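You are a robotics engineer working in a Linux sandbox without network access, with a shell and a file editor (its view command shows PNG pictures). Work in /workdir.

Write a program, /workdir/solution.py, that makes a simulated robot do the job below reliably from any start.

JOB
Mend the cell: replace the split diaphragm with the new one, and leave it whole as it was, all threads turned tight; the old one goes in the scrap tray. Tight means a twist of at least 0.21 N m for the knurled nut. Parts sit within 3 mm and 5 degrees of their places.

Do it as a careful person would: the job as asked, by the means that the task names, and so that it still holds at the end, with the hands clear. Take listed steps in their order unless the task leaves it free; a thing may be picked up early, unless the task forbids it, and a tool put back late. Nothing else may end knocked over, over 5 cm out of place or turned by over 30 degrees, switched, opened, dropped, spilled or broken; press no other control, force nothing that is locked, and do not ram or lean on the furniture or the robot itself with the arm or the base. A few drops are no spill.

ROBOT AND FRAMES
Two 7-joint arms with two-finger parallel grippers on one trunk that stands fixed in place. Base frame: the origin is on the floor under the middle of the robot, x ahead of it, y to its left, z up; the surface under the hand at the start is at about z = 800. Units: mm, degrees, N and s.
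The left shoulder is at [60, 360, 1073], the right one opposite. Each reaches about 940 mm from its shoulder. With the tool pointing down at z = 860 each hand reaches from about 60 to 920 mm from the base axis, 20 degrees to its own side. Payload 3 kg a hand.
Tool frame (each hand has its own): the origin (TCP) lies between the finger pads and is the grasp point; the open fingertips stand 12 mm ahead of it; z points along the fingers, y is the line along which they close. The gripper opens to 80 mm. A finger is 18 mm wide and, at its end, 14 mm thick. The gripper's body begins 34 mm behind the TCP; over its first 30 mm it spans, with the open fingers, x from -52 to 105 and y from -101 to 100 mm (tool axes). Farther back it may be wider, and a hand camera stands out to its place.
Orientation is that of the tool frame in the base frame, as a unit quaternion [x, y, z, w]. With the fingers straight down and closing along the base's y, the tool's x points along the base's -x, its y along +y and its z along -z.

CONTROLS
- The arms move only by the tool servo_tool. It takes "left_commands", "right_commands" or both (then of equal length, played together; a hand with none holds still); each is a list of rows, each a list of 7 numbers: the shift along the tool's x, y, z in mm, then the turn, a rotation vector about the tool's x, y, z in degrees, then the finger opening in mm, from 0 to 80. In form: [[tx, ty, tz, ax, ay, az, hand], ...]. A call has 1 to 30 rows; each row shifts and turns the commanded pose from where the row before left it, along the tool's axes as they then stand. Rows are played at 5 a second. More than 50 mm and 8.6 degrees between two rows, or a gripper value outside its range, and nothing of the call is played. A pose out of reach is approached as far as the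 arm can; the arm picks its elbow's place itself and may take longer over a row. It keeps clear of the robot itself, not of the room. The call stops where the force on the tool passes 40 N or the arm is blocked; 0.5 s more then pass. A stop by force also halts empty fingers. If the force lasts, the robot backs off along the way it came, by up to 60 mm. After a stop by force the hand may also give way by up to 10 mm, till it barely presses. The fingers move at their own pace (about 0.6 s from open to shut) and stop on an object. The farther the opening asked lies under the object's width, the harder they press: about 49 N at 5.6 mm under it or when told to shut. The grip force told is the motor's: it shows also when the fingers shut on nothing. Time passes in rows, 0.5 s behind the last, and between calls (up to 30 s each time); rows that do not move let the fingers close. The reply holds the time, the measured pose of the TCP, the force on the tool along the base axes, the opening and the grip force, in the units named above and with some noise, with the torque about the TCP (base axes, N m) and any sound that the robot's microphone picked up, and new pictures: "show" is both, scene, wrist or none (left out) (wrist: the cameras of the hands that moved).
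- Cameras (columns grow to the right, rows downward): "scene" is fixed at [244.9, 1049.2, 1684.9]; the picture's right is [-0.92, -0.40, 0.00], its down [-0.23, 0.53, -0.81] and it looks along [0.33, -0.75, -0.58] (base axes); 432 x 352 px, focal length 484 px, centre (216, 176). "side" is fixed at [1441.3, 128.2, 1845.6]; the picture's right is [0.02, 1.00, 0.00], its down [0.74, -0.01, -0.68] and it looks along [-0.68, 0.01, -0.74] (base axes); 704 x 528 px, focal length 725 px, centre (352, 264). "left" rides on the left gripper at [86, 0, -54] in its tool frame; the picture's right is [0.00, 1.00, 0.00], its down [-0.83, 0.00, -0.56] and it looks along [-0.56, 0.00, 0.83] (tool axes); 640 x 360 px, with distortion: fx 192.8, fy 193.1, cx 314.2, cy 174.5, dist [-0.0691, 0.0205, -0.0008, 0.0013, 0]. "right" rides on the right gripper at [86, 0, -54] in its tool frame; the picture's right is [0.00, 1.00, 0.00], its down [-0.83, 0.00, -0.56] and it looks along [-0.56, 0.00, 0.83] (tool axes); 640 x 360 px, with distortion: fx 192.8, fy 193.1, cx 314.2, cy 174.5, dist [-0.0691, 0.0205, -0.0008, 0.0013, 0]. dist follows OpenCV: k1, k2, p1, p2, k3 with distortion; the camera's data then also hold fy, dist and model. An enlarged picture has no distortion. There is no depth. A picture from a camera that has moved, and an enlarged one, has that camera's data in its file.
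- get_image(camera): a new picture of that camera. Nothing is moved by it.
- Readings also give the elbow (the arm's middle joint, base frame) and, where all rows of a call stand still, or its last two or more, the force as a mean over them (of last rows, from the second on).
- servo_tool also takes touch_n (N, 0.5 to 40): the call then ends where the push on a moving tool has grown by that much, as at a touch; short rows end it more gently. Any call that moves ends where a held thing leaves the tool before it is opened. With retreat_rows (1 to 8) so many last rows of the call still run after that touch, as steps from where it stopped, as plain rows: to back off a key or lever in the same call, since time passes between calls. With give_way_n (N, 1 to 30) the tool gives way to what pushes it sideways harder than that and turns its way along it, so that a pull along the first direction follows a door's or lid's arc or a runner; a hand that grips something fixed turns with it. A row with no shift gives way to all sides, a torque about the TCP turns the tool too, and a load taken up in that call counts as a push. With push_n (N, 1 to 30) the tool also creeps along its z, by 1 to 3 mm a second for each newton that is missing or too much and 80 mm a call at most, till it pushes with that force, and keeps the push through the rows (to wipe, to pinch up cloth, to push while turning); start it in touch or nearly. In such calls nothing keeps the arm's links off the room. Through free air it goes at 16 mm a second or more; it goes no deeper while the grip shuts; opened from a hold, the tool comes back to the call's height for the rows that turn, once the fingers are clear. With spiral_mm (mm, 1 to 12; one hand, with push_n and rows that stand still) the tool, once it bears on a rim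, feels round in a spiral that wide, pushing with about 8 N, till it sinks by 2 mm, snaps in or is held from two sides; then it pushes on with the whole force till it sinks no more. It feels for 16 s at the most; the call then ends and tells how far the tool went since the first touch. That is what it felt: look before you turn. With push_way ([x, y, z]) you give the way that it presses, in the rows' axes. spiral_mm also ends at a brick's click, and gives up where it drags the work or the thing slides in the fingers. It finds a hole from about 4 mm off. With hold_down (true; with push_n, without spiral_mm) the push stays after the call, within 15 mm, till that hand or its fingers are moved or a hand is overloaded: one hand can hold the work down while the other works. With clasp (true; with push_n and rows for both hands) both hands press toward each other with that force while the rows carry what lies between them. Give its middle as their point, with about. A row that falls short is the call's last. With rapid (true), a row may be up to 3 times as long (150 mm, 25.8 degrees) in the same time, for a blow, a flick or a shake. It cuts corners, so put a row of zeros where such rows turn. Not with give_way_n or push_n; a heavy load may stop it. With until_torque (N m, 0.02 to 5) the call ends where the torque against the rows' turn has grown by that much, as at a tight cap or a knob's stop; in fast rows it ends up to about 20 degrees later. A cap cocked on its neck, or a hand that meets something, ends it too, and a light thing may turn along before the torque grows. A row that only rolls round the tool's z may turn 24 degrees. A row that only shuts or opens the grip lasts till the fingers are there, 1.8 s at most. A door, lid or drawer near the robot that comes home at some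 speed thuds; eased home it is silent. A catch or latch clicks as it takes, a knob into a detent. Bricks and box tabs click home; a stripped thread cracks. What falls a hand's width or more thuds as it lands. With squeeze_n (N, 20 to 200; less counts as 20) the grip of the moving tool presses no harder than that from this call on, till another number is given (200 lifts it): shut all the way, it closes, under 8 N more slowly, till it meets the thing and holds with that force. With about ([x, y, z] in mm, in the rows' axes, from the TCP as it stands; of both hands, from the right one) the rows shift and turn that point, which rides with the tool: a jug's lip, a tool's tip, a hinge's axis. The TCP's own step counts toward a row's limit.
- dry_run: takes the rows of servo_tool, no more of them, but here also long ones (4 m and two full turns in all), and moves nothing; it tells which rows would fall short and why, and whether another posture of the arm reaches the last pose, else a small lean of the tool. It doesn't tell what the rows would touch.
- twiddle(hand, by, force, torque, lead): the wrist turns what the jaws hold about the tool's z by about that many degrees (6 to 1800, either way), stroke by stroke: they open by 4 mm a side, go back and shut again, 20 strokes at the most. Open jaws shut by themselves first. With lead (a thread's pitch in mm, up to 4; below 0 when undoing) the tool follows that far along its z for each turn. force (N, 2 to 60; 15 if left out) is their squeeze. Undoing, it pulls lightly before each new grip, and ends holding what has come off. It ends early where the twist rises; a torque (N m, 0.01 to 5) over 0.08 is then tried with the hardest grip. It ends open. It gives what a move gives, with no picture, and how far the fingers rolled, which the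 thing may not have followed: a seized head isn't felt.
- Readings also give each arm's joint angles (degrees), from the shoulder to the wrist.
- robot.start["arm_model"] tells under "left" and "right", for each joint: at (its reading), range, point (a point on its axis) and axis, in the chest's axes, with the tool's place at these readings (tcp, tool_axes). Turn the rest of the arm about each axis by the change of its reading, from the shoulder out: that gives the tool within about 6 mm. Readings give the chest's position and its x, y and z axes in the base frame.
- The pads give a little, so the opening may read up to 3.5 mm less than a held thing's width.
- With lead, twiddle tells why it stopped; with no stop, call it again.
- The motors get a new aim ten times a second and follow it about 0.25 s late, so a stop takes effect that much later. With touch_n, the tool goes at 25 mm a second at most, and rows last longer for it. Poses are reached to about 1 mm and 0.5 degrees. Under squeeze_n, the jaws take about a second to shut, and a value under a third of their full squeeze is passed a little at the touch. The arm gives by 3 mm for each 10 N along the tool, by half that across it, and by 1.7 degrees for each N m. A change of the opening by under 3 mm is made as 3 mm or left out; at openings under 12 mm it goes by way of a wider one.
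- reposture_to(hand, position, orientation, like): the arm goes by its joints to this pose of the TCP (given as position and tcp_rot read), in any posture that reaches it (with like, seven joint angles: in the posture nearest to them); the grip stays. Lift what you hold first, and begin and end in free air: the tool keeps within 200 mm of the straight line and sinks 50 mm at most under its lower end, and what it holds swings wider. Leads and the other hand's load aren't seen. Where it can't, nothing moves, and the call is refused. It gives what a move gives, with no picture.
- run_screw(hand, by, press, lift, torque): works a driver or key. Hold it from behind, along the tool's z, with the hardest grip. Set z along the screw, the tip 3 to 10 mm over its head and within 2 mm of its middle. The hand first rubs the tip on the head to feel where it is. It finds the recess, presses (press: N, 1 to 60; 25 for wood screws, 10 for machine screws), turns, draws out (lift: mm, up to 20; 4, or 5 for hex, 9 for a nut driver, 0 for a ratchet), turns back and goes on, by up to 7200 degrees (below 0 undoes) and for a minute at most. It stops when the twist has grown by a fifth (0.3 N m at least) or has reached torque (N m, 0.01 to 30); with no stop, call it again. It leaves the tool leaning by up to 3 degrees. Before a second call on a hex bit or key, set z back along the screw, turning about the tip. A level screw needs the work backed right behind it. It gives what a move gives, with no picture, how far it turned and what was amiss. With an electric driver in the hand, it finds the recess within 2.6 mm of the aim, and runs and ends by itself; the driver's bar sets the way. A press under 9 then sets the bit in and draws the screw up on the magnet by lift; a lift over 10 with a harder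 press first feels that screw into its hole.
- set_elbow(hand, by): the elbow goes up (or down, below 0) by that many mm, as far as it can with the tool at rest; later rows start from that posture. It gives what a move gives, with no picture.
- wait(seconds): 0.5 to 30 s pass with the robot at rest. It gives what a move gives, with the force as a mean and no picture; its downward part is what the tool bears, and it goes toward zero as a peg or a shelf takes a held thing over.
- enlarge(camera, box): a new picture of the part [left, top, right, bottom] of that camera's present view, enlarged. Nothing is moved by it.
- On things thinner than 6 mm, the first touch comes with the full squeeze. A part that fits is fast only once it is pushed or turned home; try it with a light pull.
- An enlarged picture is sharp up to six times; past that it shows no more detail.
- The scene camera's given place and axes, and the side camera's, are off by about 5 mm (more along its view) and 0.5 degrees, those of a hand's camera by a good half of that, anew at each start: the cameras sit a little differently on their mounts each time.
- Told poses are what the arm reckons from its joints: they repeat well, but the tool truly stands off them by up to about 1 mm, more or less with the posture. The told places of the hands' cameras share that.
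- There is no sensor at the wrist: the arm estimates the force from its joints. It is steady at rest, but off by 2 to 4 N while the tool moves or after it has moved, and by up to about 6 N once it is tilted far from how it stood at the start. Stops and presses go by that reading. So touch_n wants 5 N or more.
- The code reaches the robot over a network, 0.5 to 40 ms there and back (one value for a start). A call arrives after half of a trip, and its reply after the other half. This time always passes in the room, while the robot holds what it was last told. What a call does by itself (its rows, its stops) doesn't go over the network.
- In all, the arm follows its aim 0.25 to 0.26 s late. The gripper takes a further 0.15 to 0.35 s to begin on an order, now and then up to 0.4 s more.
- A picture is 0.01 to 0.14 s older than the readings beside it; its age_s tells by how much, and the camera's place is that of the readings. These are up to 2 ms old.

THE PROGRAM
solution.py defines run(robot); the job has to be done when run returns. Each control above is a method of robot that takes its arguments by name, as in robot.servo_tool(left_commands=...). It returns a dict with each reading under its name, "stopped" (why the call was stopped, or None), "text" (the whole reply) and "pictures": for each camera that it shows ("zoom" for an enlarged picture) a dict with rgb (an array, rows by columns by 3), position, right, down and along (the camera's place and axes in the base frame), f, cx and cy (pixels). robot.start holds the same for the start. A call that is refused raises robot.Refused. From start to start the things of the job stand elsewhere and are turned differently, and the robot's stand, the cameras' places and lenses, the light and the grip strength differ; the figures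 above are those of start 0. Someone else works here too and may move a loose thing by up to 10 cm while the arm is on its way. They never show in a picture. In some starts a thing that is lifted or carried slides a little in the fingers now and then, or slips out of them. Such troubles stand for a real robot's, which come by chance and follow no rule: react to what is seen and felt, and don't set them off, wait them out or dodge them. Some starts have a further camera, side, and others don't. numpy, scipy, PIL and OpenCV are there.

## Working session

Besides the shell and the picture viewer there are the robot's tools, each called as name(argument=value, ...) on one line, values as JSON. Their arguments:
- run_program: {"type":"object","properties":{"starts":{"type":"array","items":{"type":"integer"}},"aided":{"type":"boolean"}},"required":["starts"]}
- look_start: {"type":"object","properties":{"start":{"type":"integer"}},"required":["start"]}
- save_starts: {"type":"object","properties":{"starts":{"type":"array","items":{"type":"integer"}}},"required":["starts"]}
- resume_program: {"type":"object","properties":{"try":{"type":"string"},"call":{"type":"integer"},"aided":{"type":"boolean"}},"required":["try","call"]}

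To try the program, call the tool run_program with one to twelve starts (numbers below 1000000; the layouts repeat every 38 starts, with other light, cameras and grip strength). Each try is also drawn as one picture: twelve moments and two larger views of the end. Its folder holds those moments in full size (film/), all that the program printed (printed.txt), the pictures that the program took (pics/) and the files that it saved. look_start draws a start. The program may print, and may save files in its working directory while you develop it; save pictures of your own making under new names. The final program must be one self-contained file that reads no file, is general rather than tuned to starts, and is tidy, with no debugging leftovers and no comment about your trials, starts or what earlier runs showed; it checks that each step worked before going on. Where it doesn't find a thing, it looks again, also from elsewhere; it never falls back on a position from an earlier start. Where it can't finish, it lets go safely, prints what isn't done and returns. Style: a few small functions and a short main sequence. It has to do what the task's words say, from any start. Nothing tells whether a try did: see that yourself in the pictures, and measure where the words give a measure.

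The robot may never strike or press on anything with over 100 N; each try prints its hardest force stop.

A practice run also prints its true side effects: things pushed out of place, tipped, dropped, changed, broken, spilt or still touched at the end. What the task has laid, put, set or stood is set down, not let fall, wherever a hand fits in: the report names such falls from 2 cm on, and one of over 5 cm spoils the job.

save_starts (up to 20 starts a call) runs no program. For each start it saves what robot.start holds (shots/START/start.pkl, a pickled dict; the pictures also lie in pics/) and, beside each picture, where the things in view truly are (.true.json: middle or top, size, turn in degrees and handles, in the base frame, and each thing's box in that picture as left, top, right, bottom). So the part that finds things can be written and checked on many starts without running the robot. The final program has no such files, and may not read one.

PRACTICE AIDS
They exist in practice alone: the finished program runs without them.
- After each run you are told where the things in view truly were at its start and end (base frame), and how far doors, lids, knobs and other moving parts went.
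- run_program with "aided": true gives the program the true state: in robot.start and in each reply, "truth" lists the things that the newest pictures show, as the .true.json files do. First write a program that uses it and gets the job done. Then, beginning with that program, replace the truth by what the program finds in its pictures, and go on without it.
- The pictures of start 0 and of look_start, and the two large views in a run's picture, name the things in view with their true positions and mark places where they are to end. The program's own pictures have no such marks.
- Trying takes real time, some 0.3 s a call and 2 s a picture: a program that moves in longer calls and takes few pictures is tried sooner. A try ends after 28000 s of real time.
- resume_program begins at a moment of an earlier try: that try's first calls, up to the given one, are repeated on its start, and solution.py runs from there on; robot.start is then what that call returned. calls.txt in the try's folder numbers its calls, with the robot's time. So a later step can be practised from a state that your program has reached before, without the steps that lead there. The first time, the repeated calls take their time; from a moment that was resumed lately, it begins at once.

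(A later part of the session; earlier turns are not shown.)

```bash
cd /workdir && for s in 5 13 23; do echo "=========== $s"; grep -B4 -A3 "SETBACK" runs/019_start$s/log.txt | head -22 | sed -e "s/'//g" -e "s/, /,/g" -e "s/  */ /g" | cut -c1-420; done
```

```text
=========== 5
 707.4 #296 r 8 {} p [440.2,-10.1,883.8] F [-0.8,-1.2,-2.1] T [0.01,-0.08,0.05] o 36.2 0.0 j [113,42,-70,126,40,55,110] 
 708.1 #297 l 1 {} p [381.8,503.8,1130.0] F [-1.4,-0.6,0.9] T [-0.04,-0.12,0.07] o 80.0 0.1 j [-15,-38,-7,145,-5,73,-20] 
 709.2 #298 set_elbow r p [440.5,-10.5,883.8] F [-1.6,-1.1,-2.2] T [0.14,-0.22,0.12] j [107,32,-63,127,28,50,118]
 712.3 #299 r 26 {rapid: True} p [427.6,-109.7,1131.0] F [-0.1,-0.9,-0.5] T [0.1,0.01,0.04] o 36.2 0.1 j [96,99,-131,115,69,136,119] [right hand out of reach,approached as far as the arm can: row 12 (row 12: joint 2,7 at its end (1 is at the shoulder); short by 31.0 mm and 18.0 degrees)]
 712.3 SETBACK the right arm fell short
 713.0 #300 l 1 {} p [381.7,503.9,1130.1] F [-0.8,0.3,0.2] T [-0.1,-0.05,-0.01] o 80.0 0.0 j [-15,-38,-7,145,-5,73,-20] 
 713.9 #301 set_elbow r p [427.7,-109.8,1131.0] F [0.1,-0.8,-0.6] T [0.07,-0.04,0.04] j [96,99,-131,115,68,136,119]
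 715.0 #302 r 3 {} p [428.0,-113.7,1131.9] F [-0.8,-0.5,-0.3] T [0.17,-0.08,-0.03] o 36.2 0.0 j [98,99,-131,119,71,133,119] 
=========== 13
 220.6 #98 r 1 {} p [489.3,8.7,819.8] F [-0.4,0.9,-0.4] T [-0.02,0.07,0.12] o 37.1 0.1 j [48,27,-12,128,105,40,37] 
 222.7 #99 r 8 {} p [489.4,9.1,879.5] F [-0.7,1.0,-0.6] T [-0.04,-0.02,0.05] o 37.1 0.0 j [48,18,-12,131,97,38,45] 
 223.4 #100 l 1 {} p [379.3,504.5,1127.5] F [1.8,1.6,1.9] T [-0.2,0.16,0.03] o 80.0 0.1 j [-10,-39,-12,145,-8,73,-17] 
 227.2 #101 r 26 {rapid: True} p [471.5,-75.9,1130.0] F [-0.7,1.2,-1.3] T [0.13,-0.14,0.04] o 37.1 0.1 j [-38,-60,60,144,85,58,119] [right hand out of reach,approached as far as the arm can: row 11 (row 11: joint 7 at its end (1 is at the shoulder); short by 19.0 mm and 9.0 degrees)]
 227.2 SETBACK the right arm fell short
 227.9 #102 l 1 {} p [379.3,504.6,1127.5] F [0.8,1.8,1.3] T [-0.26,0.24,0.02] o 80.0 0.1 j [-10,-38,-12,145,-8,73,-17] 
 228.7 #103 set_elbow r p [471.4,-75.9,1130.3] F [-0.7,1.0,-1.4] T [0.15,-0.15,0.04] j [-38,-60,60,144,84,57,119]
 229.9 #104 r 18 {rapid: True} p [471.7,-77.4,1130.2] F [1.2,0.4,-1.7] T [0.09,0.0,0.16] o 37.1 0.0 j [-42,-66,61,144,88,64,119] [right hand out of reach,approached as far as the arm can: row 3 (row 3: joint 7 at its end (1 is at the shoulder); short by 33.0 mm and 17.0 degrees)]
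 229.9 SETBACK the right arm fell short
 230.6 #105 l 1 {} p [379.3,504.6,1127.4] F [0.8,1.2,1.8] T [-0.26,0.0,0.01] o 80.0 0.1 j [-10,-38,-12,145,-8,73,-17] 
 231.5 #106 set_elbow r p [471.4,-76.8,1130.2] F [-1.1,0.8,-0.7] T [-0.01,-0.06,0.04] j [-42,-65,61,144,87,63,119]
 232.6 #107 r 18 {rapid: True} p [471.5,-76.9,1131.3] F [-0.3,0.0,-1.1] T [0.03,-0.06,0.21] o 37.1 0.0 j [-42,-66,61,143,88,64,119] [right hand out of reach,approached as far as the arm can: row 3 (row 3: joint 7 at its end (1 is at the shoulder); short by 34.0 mm and 17.0 degrees)]
 232.6 SETBACK the right arm fell short
 233.3 #108 l 1 {} p [379.3,504.5,1127.5] F [0.7,1.0,1.3] T [-0.17,-0.07,0.02] o 80.0 0.0 j [-10,-38,-12,145,-8,73,-17] 
 234.1 #109 set_elbow r p [471.4,-76.9,1131.2] F [0.5,0.2,-1.1] T [-0.05,-0.06,0.2] j [-42,-66,61,143,87,64,119]
 235.2 #110 r 18 {rapid: True} p [471.5,-76.9,1131.2] F [0.5,0.3,-1.1] T [-0.06,-0.07,0.2] o 37.1 0.0 j [-42,-66,61,143,87,64,119] [right hand out of reach,approached as far as the arm can: row 3 (row 3: joint 7 at its end (1 is at the shoulder); short by 34.0 mm and 17.0 degrees)]
 235.2 SETBACK the right arm fell short
 235.9 #111 l 1 {} p [379.3,504.5,1127.5] F [0.7,1.0,1.3] T [-0.04,-0.02,0.08] o 80.0 0.0 j [-10,-38,-12,145,-8,73,-17] 
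 236.8 #112 set_elbow r p [471.5,-76.9,1131.3] F [0.4,0.3,-1.1] T [-0.05,-0.07,0.2] j [-42,-66,61,143,87,64,119]
 237.9 #113 r 18 {rapid: True} p [471.5,-76.9,1131.2] F [0.5,0.3,-1.2] T [-0.05,-0.06,0.2] o 37.1 0.0 j [-42,-66,61,143,87,64,119] [right hand out of reach,approached as far as the arm can: row 3 (row 3: joint 7 at its end (1 is at the shoulder); short by 34.0 mm and 17.0 degrees)]
 237.9 SETBACK the right arm fell short
 238.7 #114 set_elbow r p [471.5,-76.9,1131.3] F [0.3,0.2,-1.1] T [-0.04,-0.09,0.19] j [-42,-66,61,143,87,64,119]
=========== 23
 181.2 #86 l 10 {rapid: True} p [281.0,264.3,945.7] F [-0.8,-1.3,-0.5] T [0.18,-0.23,-0.17] o 80.0 0.1 j [-33,-98,70,174,70,100,-95] [left hand out of reach,approached as far as the arm can: row 9 (row 9: joint 2,4 at its end (1 is at the shoulder); short by 5.0 mm and 0.0 degrees)]
 181.2 SIGHT #87 nut 2 near [279.79 265.54 816. ] -> OK mid [278.03 265.38 810. ] tilt [178. -35.] yaw 13 q 0.83 e 17.1 rival 1 10.8 []
 190.7 #88 set_elbow l p [281.0,264.3,945.7] F [-0.9,-1.2,-0.5] T [0.16,-0.23,-0.18] j [-33,-98,69,174,70,100,-95]
 191.8 #89 l 11 {} p [282.5,264.1,945.6] F [-0.2,-1.3,0.6] T [0.11,-0.1,-0.18] o 80.0 0.1 j [-34,-99,69,174,71,101,-95] [left hand out of reach,approached as far as the arm can: row 3 (row 3: joint 2,4 at its end (1 is at the shoulder); short by 2.0 mm and 6.0 degrees)]
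 191.8 SETBACK the left arm fell short
 192.8 #90 set_elbow l p [282.4,264.3,945.6] F [-0.2,-1.2,0.5] T [0.1,-0.09,-0.18] j [-34,-99,69,174,71,101,-95]
 194.0 #91 l 10 {rapid: True} p [282.7,263.7,946.5] F [-0.1,-1.4,-0.4] T [0.05,-0.08,-0.21] o 80.0 0.1 j [-34,-99,69,174,71,101,-94] [left hand out of reach,approached as far as the arm can: row 3 (row 3: joint 2,4 at its end (1 is at the shoulder); short by 3.0 mm and 8.0 degrees)]
 194.0 SETBACK the left arm fell short
 195.0 #92 set_elbow l p [282.7,263.7,946.5] F [-0.1,-1.4,-0.3] T [0.05,-0.09,-0.2] j [-34,-99,69,174,71,101,-94]
 196.1 #93 l 10 {rapid: True} p [284.3,263.6,947.5] F [-0.2,-1.2,-0.5] T [0.07,-0.12,-0.15] o 80.0 0.1 j [-34,-98,69,174,71,101,-93] [left hand out of reach,approached as far as the arm can: row 3 (row 3: joint 2,4 at its end (1 is at the shoulder); short by 3.0 mm and 8.0 degrees)]
 196.1 SETBACK the left arm fell short
 197.1 #94 set_elbow l p [284.3,263.6,947.5] F [-0.2,-1.3,-0.5] T [0.08,-0.11,-0.16] j [-34,-98,69,174,71,101,-93]
 198.3 #95 l 10 {rapid: True} p [284.6,262.8,947.3] F [-0.4,-0.5,0.2] T [0.03,-0.13,-0.15] o 80.0 0.1 j [-34,-98,69,174,71,101,-92] [left hand out of reach,approached as far as the arm can: row 3 (row 3: joint 2,4 at its end (1 is at the shoulder); short by 3.0 mm and 8.0 degrees)]
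 198.3 SETBACK the left arm fell short
 199.3 #96 set_elbow l p [284.7,262.8,947.3] F [-0.5,-0.5,0.2] T [0.03,-0.14,-0.15] j [-34,-98,69,174,71,101,-92]
 200.4 #97 l 10 {rapid: True} p [286.3,262.5,948.1] F [0.2,-1.1,-0.9] T [0.01,-0.05,-0.22] o 80.0 0.0 j [-35,-98,68,174,72,101,-92] [left hand out of reach,approached as far as the arm can: row 3 (row 3: joint 2,4 at its end (1 is at the shoulder); short by 4.0 mm and 8.0 degrees)]
 200.4 SETBACK the left arm fell short
 201.2 #98 set_elbow l p [286.1,262.8,948.2] F [0.1,-1.0,-0.9] T [0.01,-0.05,-0.22] j [-35,-98,68,174,72,101,-92]
 204.9 #99 l 16 {rapid: True} p [378.9,504.1,1130.5] F [-0.3,-1.5,-1.3] T [0.06,-0.16,-0.07] o 80.0 0.1 j [-83,-57,44,143,36,86,-59] 
```

```bash
cd /workdir && wc -l src/*.py && cat mk.sh && cat src/a_base.py
```

```text
  238 src/a_base.py
  291 src/b_vision.py
  162 src/c_arm.py
  490 src/d_job.py
   81 src/z_dbg.py
 1262 total
#!/bin/bash
# ./mk.sh        -> final file;  ./mk.sh dbg [extra.py] -> with logging
cd /workdir
cat src/a_base.py src/b_vision.py src/c_arm.py src/d_job.py > solution.py
[ "$1" = dbg ] && cat src/z_dbg.py $2 >> solution.py
python3 -m py_compile solution.py && wc -l solution.py
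"""Mends the bursting cell: opens it, scraps the split diaphragm, fits the new one and screws it up tight.

Units are mm, degrees and N. A pose is (x, y, z, roll, pitch, yaw) of a frame whose z points up: a part's frame
lies in the middle of its top, a hand's frame at the TCP, with the hand's camera on its -x side.
"""
from dataclasses import dataclass
from functools import cached_property, partial
from itertools import product

import cv2
import numpy as np
from scipy.optimize import least_squares
from scipy.spatial.transform import Rotation

TABLE, PLATE, BODY, BOSS, STUD_TIP = 800, 808, 845, 855, 877.5
DIAPHRAGM_SEAT, FLANGE_SEAT, NUT_SEAT, NUT_LOOSE = 858, 879, 886, 894
TRAY_FLOOR, TRAY_RIM, TRAY_SIZE = 803, 830, (110, 130)
LEAFLET_WIDTH, LEAFLET_HEIGHT, LEAFLET_DEPTH = 420, 265, 147
STUD_CIRCLE, PITCH, THREAD = 54, 1.25, 2200
RELAY = 500, 0   # a place on the table that both hands reach
OVERHEAD, HOVER, FINGERTIP = 1100, 35, 12
TIGHT, TIGHT_ENOUGH = 0.3, 0.5   # N m, with a margin for the noise of the readings
SLIGHT_LEANS = (0, 6, -6, 12, -12)
LEANS = SLIGHT_LEANS + (20, -20, -30, -40)
PITCHES = -20, 48   # how far a hand near the table can lean towards its camera and away from it
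DOWN = Rotation.from_euler('y', 180, degrees=True)

# Colours as bounds on log(red / green), log(green / blue) and log(brightness), each taken against the table's grey.
ORANGE = (0.15, 0.18, -1.5), (0.8, 1.2, 1.0)
RED = (0.3, -0.25, -1.8), (3.0, 0.22, 1.0)
BRASS = (-0.08, 0.08, -1.8), (0.4, 2.0, 1.5)
BROWN = (0.14, 0.08, -2.0), (0.6, 0.7, 1.0)
BLACK = (-0.2, -0.25, -3.0), (0.12, 0.2, -0.25)
STEEL = (-0.15, -0.2, -2.0), (0.15, 0.15, 1.5)


class Setback(Exception):
    """A step went wrong in a way that another try may mend."""


@dataclass(eq=False)
class Part:
    name: str
    walls: tuple         # round walls: radius and depth under the top at their upper and at their lower end
    width: float         # between the fingers
    height: float
    radius: float        # of the room that it takes up
    colour: tuple
    ears: bool = False   # it has three ears with holes for the studs
    soft: bool = False   # it turns oval between the fingers
    pose: np.ndarray = None
    lost: bool = False

    @property
    def rims(self):
        return [radius for radius, depth, _, _ in self.walls if depth == 0]


def make_nut():
    walls = (4.25, 0, 4.25, 19), (4.25, 19, 5.25, 20), (13.6, 0, 13.8, 12), (9, 12, 8.7, 20)
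    return Part('nut', walls, 27.5, 20, 14, BRASS)


def make_flange():
    return Part('flange', ((17.3, 0, 17.3, 21), (23.5, 0, 24, 13)), 48, 21, 68, STEEL, ears=True)


def make_diaphragm(name, colour):
    return Part(name, ((26.2, 0, 27, 11), (24, 3, 24, 11)), 54, 11, 27, colour, soft=True)


# Geometry

def attitude(pose):
    return Rotation.from_euler('xyz', pose[..., 3:], degrees=True)


def placed(points, pose):
    """Points given in the frame of a pose, in the base frame."""
    return points @ attitude(pose).as_matrix().T + pose[:3]


def relative(pose, frame):
    """A pose as it stands in the frame of another."""
    back = attitude(frame).inv()
    return np.r_[back.apply(pose[:3] - frame[:3]), (back * attitude(pose)).as_euler('xyz', degrees=True)]


def absolute(pose, frame):
    """A pose given in the frame of another, in the base frame."""
    return relative(pose, relative(np.zeros(6), frame))


def level_pose(point, height, yaw=0):
    return np.array([point[0], point[1], height, 0, 0, yaw], float)


def raised(pose, by):
    return pose + [0, 0, by, 0, 0, 0]


def wrap(angle, period=360):
    return (angle + period / 2) % period - period / 2


def heading(angle):
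    angle = np.radians(angle)
    return np.stack([np.cos(angle), np.sin(angle), np.zeros_like(angle)], -1)


def apart(first, second):
    return np.linalg.norm(first[..., :2] - second[..., :2], axis=-1)


def three_around(pose):
    return pose[:3] + STUD_CIRCLE * heading(pose[5] + np.array([0, 120, 240]))


def ring(radius, centre=(0, 0, 0), middle=0, span=360):
    """Points of a level arc, each paired with a close neighbour that gives the arc's direction there."""
    count = int(np.sqrt(radius) * span / 25)
    angles = middle + span * ((np.arange(count) + 0.5) / count - 0.5)
    return np.asarray(centre) + radius * heading(angles[:, None] + [0, 0.1])


def round_edges(part):
    """The edges of a part's walls, in its frame."""
    corners = np.unique(np.reshape(part.walls, (-1, 2)), axis=0)
    return np.vstack([ring(radius, (0, 0, -depth)) for radius, depth in corners])


def ear_edges(part):
    edges = [np.empty((0, 2, 3))]
    for angle in (0, 120, 240) if part.ears else ():
        ear = STUD_CIRCLE * heading(angle) - [0, 0, 13]
        edges += [ring(4.7, ear), ring(13.6, ear, angle, 200)]
    return np.vstack(edges)


def body(part, pose):
    """Points on a part that has this pose."""
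    return placed(np.vstack([round_edges(part), ear_edges(part)])[:, 0], pose)


def blocked(part, points, eye):
    """Which points, in a part's frame, have some of the part between them and the eye."""
    rays = np.linspace(points, points + (eye - points) * part.width / np.linalg.norm(eye), 25)[1:]
    walls, radius, depth = np.array(part.walls), np.hypot(rays[..., :1], rays[..., 1:2]), -rays[..., 2:]
    walls_around = (radius < walls[:, ::2].min(1)) & (depth > walls[:, 1]) & (depth <= walls[:, 3])
    return (walls_around.sum(2) % 2).any(0)


def outline(part, pose, eye):
    """The edges and flanks of a part's walls, in its frame, that show clearly to an eye when it has this pose."""
    eye, edges = (eye - pose[:3]) @ attitude(pose).as_matrix(), round_edges(part)
    hidden = [blocked(part, edges[:, 0], eye + [0, 0, sway * np.linalg.norm(eye)]) for sway in (-0.15, 0.15)]
    lines = [edges[~np.any(hidden, 0)]]
    for upper_radius, top, radius, bottom in part.walls:
        shares = np.linspace(0.15, 0.85, (bottom - top) // 2)[:, None, None] + [[0], [0.01]]
        for side in (1, -1) if np.hypot(*eye[:2]) > 1.1 * radius else ():
            angle = np.degrees(np.arctan2(eye[1], eye[0]) + side * np.arccos(radius / np.hypot(*eye[:2])))
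            flank = (upper_radius + shares * (radius - upper_radius)) * heading(angle) - (top + shares * (bottom - top)) * [0, 0, 1]
            lines.append(flank[~blocked(part, flank[:, 0], eye)])
    lines = np.vstack(lines)
    return lines[~blocked(part, lines[:, 0], -eye)] if part.soft else lines


def middle_of(part, pose):
    return placed(np.array([0, 0, -part.height / 2]), pose)


def tipped(part, middle, tilt, yaw):
    """The pose of a part about this middle whose top is tipped towards its -x side."""
    pose = np.r_[middle[:3], 0, -tilt, yaw]
    return np.r_[2 * pose[:3] - middle_of(part, pose), pose[3:]]


def tilt_of(pose):
    """The tilt of a part, and the yaw at which `tipped` gives it."""
    x, y, z = attitude(pose).as_matrix()[:, 2]
    return np.degrees([np.arctan2(np.hypot(x, y), z), np.arctan2(-y, -x)])


def sheet(corner, along, across, step):
    """A grid of points over a parallelogram."""
    first, second = (np.linspace(0, np.array(side), int(np.linalg.norm(side) / step) + 2) for side in (along, across))
    return (corner + first[:, None] + second).reshape(-1, 3)


def border(length, width):
    """Points along the edge of a level rectangle about the origin."""
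    corners = np.array([[1, 1, 0], [-1, 1, 0], [-1, -1, 0], [1, -1, 0], [1, 1, 0]]) * [length / 2, width / 2, 0]
    return np.linspace(corners[:-1], corners[1:], 24).reshape(-1, 3)


def nominal_grip(lean, depth=9):
    """Pose of the hand in a part's frame when the fingertips reach `depth` down its sides."""
    sine, cosine = np.sin(np.radians(lean)), np.cos(np.radians(lean))
    return np.array([-FINGERTIP * sine, 0, FINGERTIP * cosine + 9 * abs(sine) - depth, 0, -lean, 0])


def tumbled_grip(part, yaw, pitch):
    """For a hand turned thus: its grip on a tumbled part, its pitch to set that down, and how awkward it all is."""
    x, y, z = attitude(np.r_[0, 0, 0, 0, pitch, yaw]).inv().apply(attitude(part.pose).as_matrix()[:, 2])
    offset = np.array([0, 0, max(3.5, 10.5 * abs(z))]) - 6 * np.array([x, y, z])
    grip = absolute(np.r_[offset, 0, 0, 0], np.r_[0, 0, 0, 0, pitch, 0])
    end = np.clip(-np.arctan2(x, z), *np.radians(PITCHES))
    return grip, np.degrees(end), np.degrees(np.arccos(np.clip([z * np.cos(end) - x * np.sin(end), abs(z)], -1, 1))).sum()


def hand_poses(top, grip, yaws):
    """Poses of a hand that has this grip on a level part at `top`, with the part turned to each of the yaws."""
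    yaws = np.asarray(yaws, float)
    poses = np.tile(grip, (len(yaws), 1))
    poses[:, :3] = top[:3] + grip[0] * heading(yaws) + grip[1] * heading(yaws + 90) + [0, 0, grip[2]]
    poses[:, 5] += yaws
    return poses


def clearance(poses, points, gap, load=None):
    """For each pose, the distance (40 at most) from the points to the hand, opened by `gap`, and to its load."""
    boxes = [[(-9, gap / 2, -FINGERTIP), (9, gap / 2 + 14, 6)],
             [(-10, gap / 2, 6), (10, gap / 2 + 21, 17)],
             [(-11, gap / 2, 17), (11, gap / 2 + 26, 34)],
             [(-32, 0, 34), (32, 104, 100)],
             [(30, 0, 50), (52, 20, 90)],
             [(-117, 0, 43), (-30, 24, 100)],
             [(-60, 0, 100), (60, 60, 320)]]
    if load:
        boxes.append([(-load.radius, 0, -load.height - 6), (load.radius, load.radius, 0)])
    low, high = np.array(boxes, float).transpose(1, 0, 2)[:, :, None]
    result = []
    for pose, axes in zip(poses, attitude(poses).as_matrix()):
        local = (points - pose[:3]) @ axes
        local = local[np.abs(local[:, :2]).max(1) < 160]
        local[:, 1] = np.abs(local[:, 1])
        result.append(np.linalg.norm(np.maximum(np.maximum(low - local, local - high), 0), axis=2).min(initial=40))
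    return np.array(result)
```

```bash
cd /workdir && cat src/b_vision.py
```

```text
# Vision

class View:
    """A picture of a hand's camera. `mount` corrects the told camera pose: three turns and three shifts."""

    def __init__(self, picture, mount, grey=None):
        self.picture, self.mount, self.grey = picture, mount, grey
        self.axes = np.array([picture['right'], picture['down'], picture['along']], float)
        self.eye = picture['position'] + mount[3:] @ self.axes

    @cached_property
    def rgb(self):
        return np.asarray(self.picture['rgb'], np.float32)

    @cached_property
    def smooth(self):
        return cv2.GaussianBlur(self.rgb, (0, 0), 1)

    def project(self, points, mount=None):
        lens, mount = self.picture, self.mount if mount is None else mount
        local = (points - lens['position']) @ self.axes.T - mount[3:]
        local = local @ Rotation.from_rotvec(mount[:3], degrees=True).as_matrix()
        x, y = np.moveaxis(np.clip(local[..., :2] / np.maximum(local[..., 2:], 1e-3), -3, 3), -1, 0)
        if 'dist' in lens:
            k1, k2, p1, p2, k3 = lens['dist']
            r2 = x * x + y * y
            k = 1 + r2 * (k1 + r2 * (k2 + r2 * k3))
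            x, y = x * k + 2 * p1 * x * y + p2 * (r2 + 2 * x * x), y * k + p1 * (r2 + 2 * y * y) + 2 * p2 * x * y
        return np.stack([lens['f'] * x + lens['cx'], lens.get('fy', lens['f']) * y + lens['cy']], -1) - 0.5

    def cast(self, points, height):
        """Where the lines of sight through the points meet a level plane."""
        return self.eye + (points - self.eye) * (height - self.eye[2]) / (points[..., 2:] - self.eye[2])

    def sample(self, points):
        """The colours seen at a grid of points; NaN outside the picture."""
        return pixels_at(self.rgb, self.project(points))

    def shows(self, colour, points):
        level = np.log(self.sample(points) + 8) - np.log(self.grey + 8)
        tint = np.stack([level[..., 0] - level[..., 1], level[..., 1] - level[..., 2], level.mean(-1)], -1)
        return ((tint > colour[0]) & (tint < colour[1])).all(-1).astype(np.float32)

    def normals(self, edges, mount=None):
        """The pixels of an outline, and its normals there."""
        pixels, neighbours = np.moveaxis(self.project(edges, mount), 1, 0)
        normals = (neighbours - pixels)[:, ::-1] * [1, -1]
        return pixels, normals / (np.linalg.norm(normals, axis=1, keepdims=True) + 1e-12)

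    def agreement(self, edges):
        """For each point of an outline: 1 where the picture has an edge along it, -1 where one runs across it."""
        pixels, normals = self.normals(edges)
        ways = np.stack([normals, normals[:, ::-1] * [1, -1]])
        ahead, behind = (np.log(pixels_at(self.smooth, pixels + sign * ways) + 20) for sign in (1, -1))
        along, across = np.nan_to_num(((ahead - behind) ** 2).sum(2))
        return (along - across) / (along + across + 0.004)

    def nearest_edges(self, edges, reach, mount):
        """For each point of an outline: the edge in the picture within `reach` mm, its normal and a weight."""
        pixels, normals = self.normals(edges, mount)
        span = max(2, reach * self.picture['f'] / np.linalg.norm(edges[:, 0] - self.eye, axis=1).mean())
        steps = np.arange(-int(2 * span) - 2, int(2 * span) + 3) / 2
        across = pixels_at(self.smooth, pixels[:, None] + steps[:, None] * normals[:, None], cv2.INTER_CUBIC)
        slope = np.linalg.norm(across[:, 2:] - across[:, :-2], axis=2) / (20 + across.mean((1, 2)))[:, None]
        slope = np.nan_to_num(slope)
        before, here, after = slope[:, :-2], slope[:, 1:-1], slope[:, 2:]
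        merit = (here >= before) * (here > after) * here * np.exp(-(steps[2:-2] / span) ** 2)
        best = np.arange(len(edges)), merit.argmax(1)
        offsets = (steps[2:-2] + 0.25 * (before - after) / np.minimum(before - 2 * here + after, -1e-9))[best]
        found = merit[best] > 0.02
        return pixels + np.where(found, offsets, 0)[:, None] * normals, normals, found * np.minimum(1, here[best] / 0.15)


def pixels_at(image, places, interpolation=cv2.INTER_LINEAR):
    return cv2.remap(image, places.astype(np.float32), None, interpolation, borderValue=(np.nan,) * 3)


def grid(centre, half, step):
    """A level square of points; its rows run along x and its columns along y."""
    offsets = step * np.arange(-int(half / step), int(half / step) + 1)
    return centre[:3] + np.stack(np.meshgrid(offsets, offsets, [0.0], indexing='ij'), -1)[:, :, 0]


def edge_field(view, points):
    """The edges on a grid as complex numbers: their angle is twice that of the slope, their size up to 1."""
    along_x, along_y = np.gradient(cv2.GaussianBlur(np.log(view.sample(points) + 20), (0, 0), 1), axis=(0, 1))
    field = np.nan_to_num(((along_x + 1j * along_y) ** 2).sum(2))
    return field / (np.abs(field) + 0.002)


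def correlate(field, kernel):
    return cv2.filter2D(field.real, -1, kernel.real) + cv2.filter2D(field.imag, -1, kernel.imag)


def rim_score(view, points, radii):
    """How well round edges of these radii fit about each point of a grid, from -1 to 1."""
    step = np.linalg.norm(points[1, 0] - points[0, 0])
    offsets = grid(np.zeros(3), max(radii) / step + 4, 1) @ [1, 1j, 0]
    bands = [np.exp(-(np.abs(offsets) - radius / step) ** 2) for radius in radii]
    kernel = np.mean([band / band.sum() for band in bands], 0) * np.exp(2j * np.angle(offsets))
    return correlate(edge_field(view, points), kernel)


def match(view, part, guess, half, oval):
    """Slides a part's outline about a guess: the best score within `half` of it, and the pose that has it."""
    middle, step = middle_of(part, guess), part.width / 48
    edges = (view.cast(placed(outline(part, guess, view.eye) * [1, oval, 1], guess), middle[2]) - middle) / step
    cells = np.round(edges[:, 0, :2]).astype(int)
    size = np.abs(cells).max() + 2
    kernel = np.zeros((2 * size + 1,) * 2, complex)
    np.add.at(kernel, tuple(cells.T + size), -np.exp(2j * np.angle((edges[:, 1] - edges[:, 0]) @ [1, 1j, 0])))
    points = grid(middle, half + size * step, step)
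    score = cv2.GaussianBlur(correlate(edge_field(view, points), kernel / np.sqrt(len(cells))), (0, 0), 0.8)
    score[apart(points, middle) > half] = -np.inf
    return score.max(), guess + np.r_[peaks(points, score, 1, 1)[0] - middle, 0, 0, 0]


def band_mean(mask, points, inner, outer):
    """The mean of a mask between two radii about each point of a grid."""
    step = points[1, 0, 0] - points[0, 0, 0]
    distance = np.linalg.norm(grid(np.zeros(3), outer, step), axis=2)
    band = ((distance >= inner) & (distance <= outer)).astype(np.float32)
    return cv2.filter2D(mask, -1, band / band.sum())


def peaks(points, score, count, spacing):
    """The points of a grid with the highest scores, at least `spacing` from each other."""
    score, found = score.copy(), []
    for _ in range(count):
        found.append(points[np.unravel_index(score.argmax(), score.shape)])
        score[apart(points, found[-1]) < spacing] = -np.inf
    return found


def best_triangle(points, score, yaws):
    """The pose at which three peaks of the score stand around it as the studs do, and their mean score."""
    step = points[1, 0, 0] - points[0, 0, 0]
    score = cv2.dilate(score, np.ones((2 * int(2.5 / step) + 1,) * 2))
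    totals = []
    for yaw in yaws:
        shifts = np.round(three_around(level_pose((0, 0), 0, yaw))[:, :2] / step).astype(int)
        totals.append(np.mean([np.roll(score, -shift, (0, 1)) for shift in shifts], 0))
    turn, row, column = np.unravel_index(np.argmax(totals), np.shape(totals))
    return level_pose(points[row, column], points[0, 0, 2], yaws[turn]), totals[turn][row, column]


def fit(views, model, guess, leeway, reaches=(1, 0.6, 0.4, 0.4)):
    """Draws a model onto the edges in the views; gives its values and the share of its outline that was found.

    model(values) gives its outline for each view and the camera's mount; `leeway` is how far each value may be off.
    """
    values, stiffness = np.array(guess, float), 1 / np.square(leeway)
    for reach in reaches:
        outlines, mount = model(values)
        matches = [view.nearest_edges(edges, reach, mount) for view, edges in zip(views, outlines)]
        targets, normals, strength = (np.concatenate(column) for column in zip(*matches))

        def misses(trial):
            outlines, mount = model(trial)
            pixels = np.concatenate([view.project(edges[:, 0], mount) for view, edges in zip(views, outlines)])
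            return ((pixels - targets) * normals).sum(1)

        miss, change = misses(values), np.zeros(len(values))
        slopes = np.stack([(misses(values + 0.01 * unit) - miss) / 0.01 for unit in np.eye(len(values))], 1)
        for scale in np.maximum(0.5, 2 * reach * 0.8 ** np.arange(12)):
            weighted = slopes.T * strength / (1 + ((miss + slopes @ change) / scale) ** 2) ** 2
            change = np.linalg.solve(weighted @ slopes + np.diag(stiffness),
                                     -weighted @ miss - (values - guess) * stiffness)
        values += change
    return values, np.mean((np.abs(miss + slopes @ change) < 1) & (strength > 0))


def turn_ears(view, pose, near):
    """The flange's pose turned onto its three holes: of the three ways that look alike, the one closest to `near`."""
    turns = near - pose[5] + np.arange(-60, 60, 1.5)
    poses = (attitude(pose) * Rotation.from_euler('z', turns[:, None], degrees=True)).as_euler('xyz', degrees=True)
    points = placed(grid(np.array([0, 0, -13]), 75, 0.5), pose)
    score = cv2.dilate(rim_score(view, points, (4.7, 13.6)), np.ones((5, 5)))
    holes = np.round(STUD_CIRCLE * heading(turns[:, None] + [0, 120, 240]) / 0.5).astype(int) + len(points) // 2
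    return np.r_[pose[:3], poses[score[holes[..., 0], holes[..., 1]].sum(1).argmax()]]


def refine(views, part, pose, tilt, oval):
    """Fits a part's outline to the first view and then to all; gives the pose and each point's agreement with them."""
    def model(values):
        return [placed(edges, values) for edges in outlines], views[0].mount

    for used, reaches in ((views[:1], (part.width / 20, 1.2, 0.7)), (views, (0.8 * len(views), 0.6, 0.4, 0.4))):
        outlines = [np.vstack([outline(part, pose, view.eye) * [1, oval, 1], ear_edges(part)]) for view in used]
        pose, _ = fit(used, model, pose, (3, 3, 3, tilt, tilt, 3 if part.ears else 0.01), reaches)
    return pose, np.concatenate([view.agreement(edges) for view, edges in zip(views, model(pose)[0])])


def sight(views, part, guesses, half, tilt=1, oval=1):
    """The pose of a part that lies within `half` of one of the guesses, or None if the views don't show it there."""
    results = []
    for first in (views, views[::-1])[:len(views)]:
        matches = sorted((match(first[0], part, guess, half, oval) for guess in guesses), key=lambda result: -result[0])
        for _, pose in matches[:12]:
            pose = turn_ears(first[0], pose, guesses[0][5]) if part.ears else pose
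            results.append(refine(first, part, pose, tilt, oval))
    pose, agreement = max(results, key=lambda result: result[1].sum() / np.sqrt(len(result[1])))
    return pose if agreement.mean() > 0.42 else None


def tumbled(part, place):
    """Guesses at all the ways in which a part may lie about a place."""
    tilts = (0, 12, 25, 40, 56, 72, 90, 108, 130, 155, 180)[:4 if part.ears else 7 if part.soft else None]
    return [tipped(part, raised(place, height), tilt, place[5] + yaw) for height in (-4, 8, 20) for tilt in tilts
            for yaw in np.arange(0, 360, 360 / int(1 + 28 * np.sin(np.radians(tilt))))]


def likely_places(view, part, centre, allowed):
    """The three places, on the table or on the cell, that look most like the part in a wide view."""
    found = []
    for height in (TABLE, BODY + 10):
        points = grid(level_pose(centre, height + part.height), 450, 1.5)
        colour, radius = view.shows(part.colour, points), part.width / 2
        patch = band_mean(colour, points, 0, radius) - band_mean(colour, points, radius + 8, radius + 16) / 2
        score = (0.2 + np.maximum(rim_score(view, points, part.rims), 0)) * (0.1 + patch) * allowed(view, points)
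        found += [(score[apart(points, top) < 1].max(), top) for top in peaks(points, score, 3, 30)]
    found.sort(key=lambda result: -result[0])
    return [level_pose(top, top[2] - part.height / 2, centre[5]) for _, top in found[:3]]


def sight_nuts(view, near):
    """The pose of the cell by its three nuts, their tops and how well they show."""
    points = grid(level_pose(near, NUT_SEAT), 110, 0.5)
    score = rim_score(view, points, make_nut().rims)
    cell, merit = best_triangle(points, score, near[5] + np.arange(-60, 60, 3))
    tops = [peaks(points, np.where(apart(points, top) < 8, score, -1), 1, 1)[0] for top in three_around(cell)]
    return cell, np.array(tops), merit


def sight_cell(view, centre):
    """The rough pose of the cell: of the orange patches as large as its plate, the one that shows three nuts."""
    points = grid(level_pose(centre, PLATE), 450, 3)
    orange = view.shows(ORANGE, points)
    score = band_mean(orange, points, 60, 95) - band_mean(orange, points, 125, 150)
    cell, _, merit = max((sight_nuts(view, level_pose(point, NUT_SEAT)) for point in peaks(points, score, 5, 100)),
                         key=lambda result: result[2])
    return cell if merit > 0.45 else None


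def calibrate(views, cell, cell_leeway):
    """The camera's mount and the cell's pose that together explain the nuts in all views."""
    guess, leeway = np.r_[np.zeros(6), cell[[0, 1, 5]]], np.r_[[0.5] * 3, [4] * 3, [cell_leeway] * 3]
    seen = np.array([view.project(sight_nuts(view, cell)[1]) for view in views])
    rims = np.vstack([ring(radius) for radius in make_nut().rims])

    def tops(values):
        return three_around(level_pose(values[6:], NUT_SEAT, values[8]))

    def misses(values):
        pixels = np.array([view.project(tops(values), values[:6]) for view in views])
        return np.r_[(pixels - seen).ravel(), (values - guess) / leeway]

    def model(values):
        return [np.vstack([rims + top for top in tops(values)])] * len(views), values[:6]

    values, share = fit(views, model, least_squares(misses, guess, loss='soft_l1').x, leeway)
    if share < 0.5:
        raise Setback('the nuts do not show clearly')
    return values[:6], level_pose(values[6:], NUT_SEAT, values[8])


def sight_tray(view, centre):
    """The pose of the scrap tray's rim: the red patch of its size that shows at both its rim's and its foot's height."""
    points = grid(level_pose(centre, TRAY_RIM), 550, 2)
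    red = view.shows(RED, points) * view.shows(RED, points - [0, 0, TRAY_RIM - TABLE - 2])
    red = cv2.morphologyEx(red.astype(np.uint8), cv2.MORPH_CLOSE, np.ones((5, 5)))
    for contour in cv2.findContours(red, cv2.RETR_EXTERNAL, cv2.CHAIN_APPROX_NONE)[0]:
        middle, sides, yaw = cv2.minAreaRect(points[contour[:, 0, 1], contour[:, 0, 0], :2].astype(np.float32))
        if np.abs(np.sort(sides) - TRAY_SIZE).max() < 14:
            return level_pose(middle, TRAY_RIM, yaw + 90 * (sides[0] > sides[1]))
    return None


def sight_leaflet(view, cell):
    """The pose of the middle of the leaflet's lower edge, which shows as a long dark line behind the cell."""
    back, sideways = np.arange(80, 320, 2.0), np.arange(-450, 451, 3.0)
    results = []
    for yaw in np.arange(-35, 36):
        points = level_pose(cell, TABLE + 1)[:3] + back[:, None, None] * heading(yaw) + sideways[:, None] * heading(yaw + 90)
        light = np.log(view.sample(points).mean(2) + 8)
        line = np.clip(np.nan_to_num(np.minimum(light[:-8], light[8:]) - light[4:-4]), 0, 0.3)
        score = cv2.blur(line, (LEAFLET_WIDTH // 3, 1), borderType=cv2.BORDER_CONSTANT)
        results.append((score.max(), level_pose(peaks(points[4:-4], score, 1, 1)[0], TABLE, yaw)))
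    return max(results, key=lambda result: result[0])[1]
```

```bash
cd /workdir && cat src/c_arm.py
```

```text
# The arms

class Arm:
    """One arm with its gripper and camera. `aim` is the pose that it was last told to take."""

    def __init__(self, robot, side):
        start, picture = robot.start, robot.start['pictures'][side]
        self.robot, self.side, self.reading = robot, side, start
        self.shoulder = start['chest position'] + np.dot(start['arm_model'][side]['point'][0], start['chest axes'])
        self.home = level_pose(self.shoulder * [1, 1.4, 1] + [320, 0, 0], OVERHEAD + 30)
        self.level = 0.0   # how much higher the arm reads the cell than the heights above have it
        self.aim, self.gap = self.pose(), 80.0
        self.load, self.grip = None, np.zeros(6)   # what it holds, and its pose in that part's frame
        self.mount, self.grey = np.zeros(6), np.median(picture['rgb'][:150, 160:480], (0, 1))
        axes = attitude(self.aim).as_matrix()
        self.camera = View({**picture, 'position': (picture['position'] - self.aim[:3]) @ axes,
                            **{name: picture[name] @ axes for name in ('right', 'down', 'along')}}, self.mount)

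    def read(self, name):
        return self.reading[f'{self.side}_{name}']

    def twist(self):
        return self.read('ft_torque')[2]

    def pose(self):
        position = np.array(self.read('position')) - [0, 0, self.level]
        roll, pitch, yaw = (Rotation.from_quat(self.read('tcp_rot')) * DOWN.inv()).as_euler('xyz', degrees=True)
        unwound = self.bearing(position) + self.read('joint angles')[6]
        return np.r_[position, roll, pitch, unwound + wrap(yaw - unwound)]

    def bearing(self, point):
        return np.degrees(np.arctan2(point[1] - self.shoulder[1], point[0] - self.shoulder[0]))

    def yaws(self, point):
        """The yaws that the wrist allows over a point."""
        return self.bearing(point) + np.arange(-186, 91, 6)

    def overreach(self, poses):
        """How far each pose lies beyond the arm's reach."""
        x, y, z = np.einsum('ni,nij->jn', self.shoulder - poses[:, :3], attitude(poses).as_matrix())
        return np.hypot(np.hypot(x, y) - 88, z - 207) - 711

    def within_reach(self, pose):
        """The pose, drawn in towards the shoulder as far as need be."""
        poses = pose - np.arange(0, 500, 2)[:, None] * np.r_[heading(self.bearing(pose)), 0, 0, 0]
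        return poses[np.argmax(self.overreach(poses) < 0)]

    def play(self, rows, **options):
        self.reading = self.robot.servo_tool(**{f'{self.side}_commands': np.asarray(rows, float).tolist()}, **options)

    def follow(self, path, **options):
        """Goes through the poses of a path; False if the touch asked for in the options ended it early."""
        poses = np.vstack([self.aim, path])
        tool = attitude(poses) * DOWN
        rows = np.c_[tool[:-1].inv().apply(np.diff(poses[:, :3], axis=0)),
                     (tool[:-1].inv() * tool[1:]).as_rotvec(degrees=True), np.full(len(path), self.gap)]
        rapid = np.any((np.linalg.norm(rows[:, 3:6], axis=1) > 8.5) & (np.abs(rows[:, [0, 1, 3, 4]]).max(1) > 1e-6))
        self.aim = poses[-1]
        for first in range(0, len(rows), 30):
            self.play(rows[first:first + 30], rapid=bool(rapid), **options)
            if self.reading['stopped']:
                line = np.linspace(poses[:-1], poses[1:], 50).reshape(-1, 6)
                self.aim = line[np.linalg.norm(line - self.pose(), axis=1).argmin()]
                break
        self.check_load()
        if self.reading['stopped'] and not options:
            raise Setback(f'the {self.side} arm was stopped on its way')
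        if np.linalg.norm(self.pose()[:3] - self.aim[:3]) > 15 and not self.reading['stopped']:
            self.aim = self.pose()
            raise Setback(f'the {self.side} arm fell short')
        return not self.reading['stopped']

    def move(self, *corners, step=40, **options):
        """Goes in straight lines through the corners, with a short halt at each."""
        path = [self.aim]
        for corner in corners:
            change = np.abs(corner - path[-1])
            count = int(max(np.linalg.norm(change[:3]) / step, change[3:5].sum() / 5, change[5] / 18)) + 1
            path += [*np.linspace(path[-1], corner, count + 1)[1:], corner]
        return self.follow(path[1:], **options)

    def swing(self, top, grip, yaw, step=24, hop=0):
        """Turns about the upright through `top`, till the hand has this grip on a part that lies there at `yaw`."""
        begin = self.aim[5] - grip[5]
        path = hand_poses(top, grip, np.linspace(begin, yaw, int(abs(yaw - begin) / step) + 2))
        path[:, 2] = np.linspace(self.aim[2], path[-1, 2], len(path))
        self.follow([*raised(path, hop), path[-1]] if hop else path[1:])
        if not self.load:
            self.aim = (self.aim + self.pose()) / 2

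    def lower(self, pose, entry=0):
        """Comes down gently to `entry` over a pose, trimming its aim as it goes; False if it touched on the way."""
        for height in (entry + 12, entry + 4, entry):
            if not self.move(raised(pose, height), step=5, touch_n=8):
                return False
            if height > entry:
                self.aim[:3] = self.pose()[:3]
        return True

    def press(self, pose, force):
        """Goes down to a pose and beyond, till it pushes with `force`; gives how far over the pose it then is."""
        self.move(raised(pose, -4 - 0.3 * force), step=2, touch_n=force)
        return self.pose()[2] - pose[2]

    def touch_down(self, pose):
        """Goes down to a light touch that is expected at a pose; gives how far over the pose that came."""
        return self.press(pose, 6) if self.move(raised(pose, 8), step=5, touch_n=6) else self.pose()[2] - pose[2]

    def untwist(self):
        """Lifts an elbow that has swung out, and unwinds a shoulder that has gone round towards its stop."""
        if abs(self.read('joint angles')[2]) > 30:
            self.reading = self.robot.set_elbow(hand=self.side, by=300)
        self.aim = self.pose()
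        if abs(self.read('joint angles')[2]) > 90:
            self.move(self.within_reach(level_pose(self.aim, self.home[2], self.aim[5])))
            self.reading = self.robot.reposture_to(hand=self.side, position=self.home[:3].tolist(), orientation=[0, 1, 0, 0],
                                                   like=self.robot.start[f'{self.side}_joint angles'])
            self.aim = self.pose()

    def set_fingers(self, gap, **options):
        self.gap = gap
        self.play([[0, 0, 0, 0, 0, 0, gap]], **options)

    def feels(self, part):
        """Whether the part is between the fingers, as far as they can tell: an eased grip tells nothing."""
        pressing = self.read('gripper_force') > (1.2 if part.soft else 8) and self.read('opening') < part.width + 4
        return pressing or self.gap > part.width - 5

    def take(self, part, squeeze=45):
        self.set_fingers(part.width - 9, squeeze_n=squeeze)
        if not self.feels(part):
            part.lost = True
            self.set_fingers(part.width + 14)
            raise Setback(f'the fingers missed the {part.name}')
        self.load = part

    def release(self):
        part, self.load = self.load, None
        self.set_fingers(part.width + 9)

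    def check_load(self):
        if self.load and not self.feels(self.load):
            part, self.load = self.load, None
            part.pose, part.lost = level_pose(self.pose(), TABLE + part.height, self.aim[5] - self.grip[5]), True
            raise Setback(f'the {part.name} slipped out of the fingers')

    def look(self, near=None, radius=0):
        """The view of the hand's camera: all of it, or enlarged to what lies within `radius` of a pose."""
        if near is None:
            picture = self.robot.get_image(camera=self.side)['pictures'][self.side]
        else:
            hand = self.pose()
            points = np.vstack([ring(radius, near[:3] - [0, 0, depth])[:, 0] for depth in (-5, 25)])
            pixels = self.camera.project((points - hand[:3]) @ attitude(hand).as_matrix(), self.mount)
            size = np.array(self.camera.picture['rgb'].shape[1::-1])
            half = size / 2 * np.clip((np.ptp(pixels, axis=0) / size).max(), 1 / 6, 0.8)
            middle = np.clip((pixels.min(0) + pixels.max(0)) / 2, half, size - half)
            box = [int(edge) for edge in (*(middle - half), *(middle + half))]
            picture = self.robot.enlarge(camera=self.side, box=box)['pictures']['zoom']
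        return View({**picture, 'position': picture['position'] - np.array([0, 0, self.level])}, self.mount, self.grey)
```

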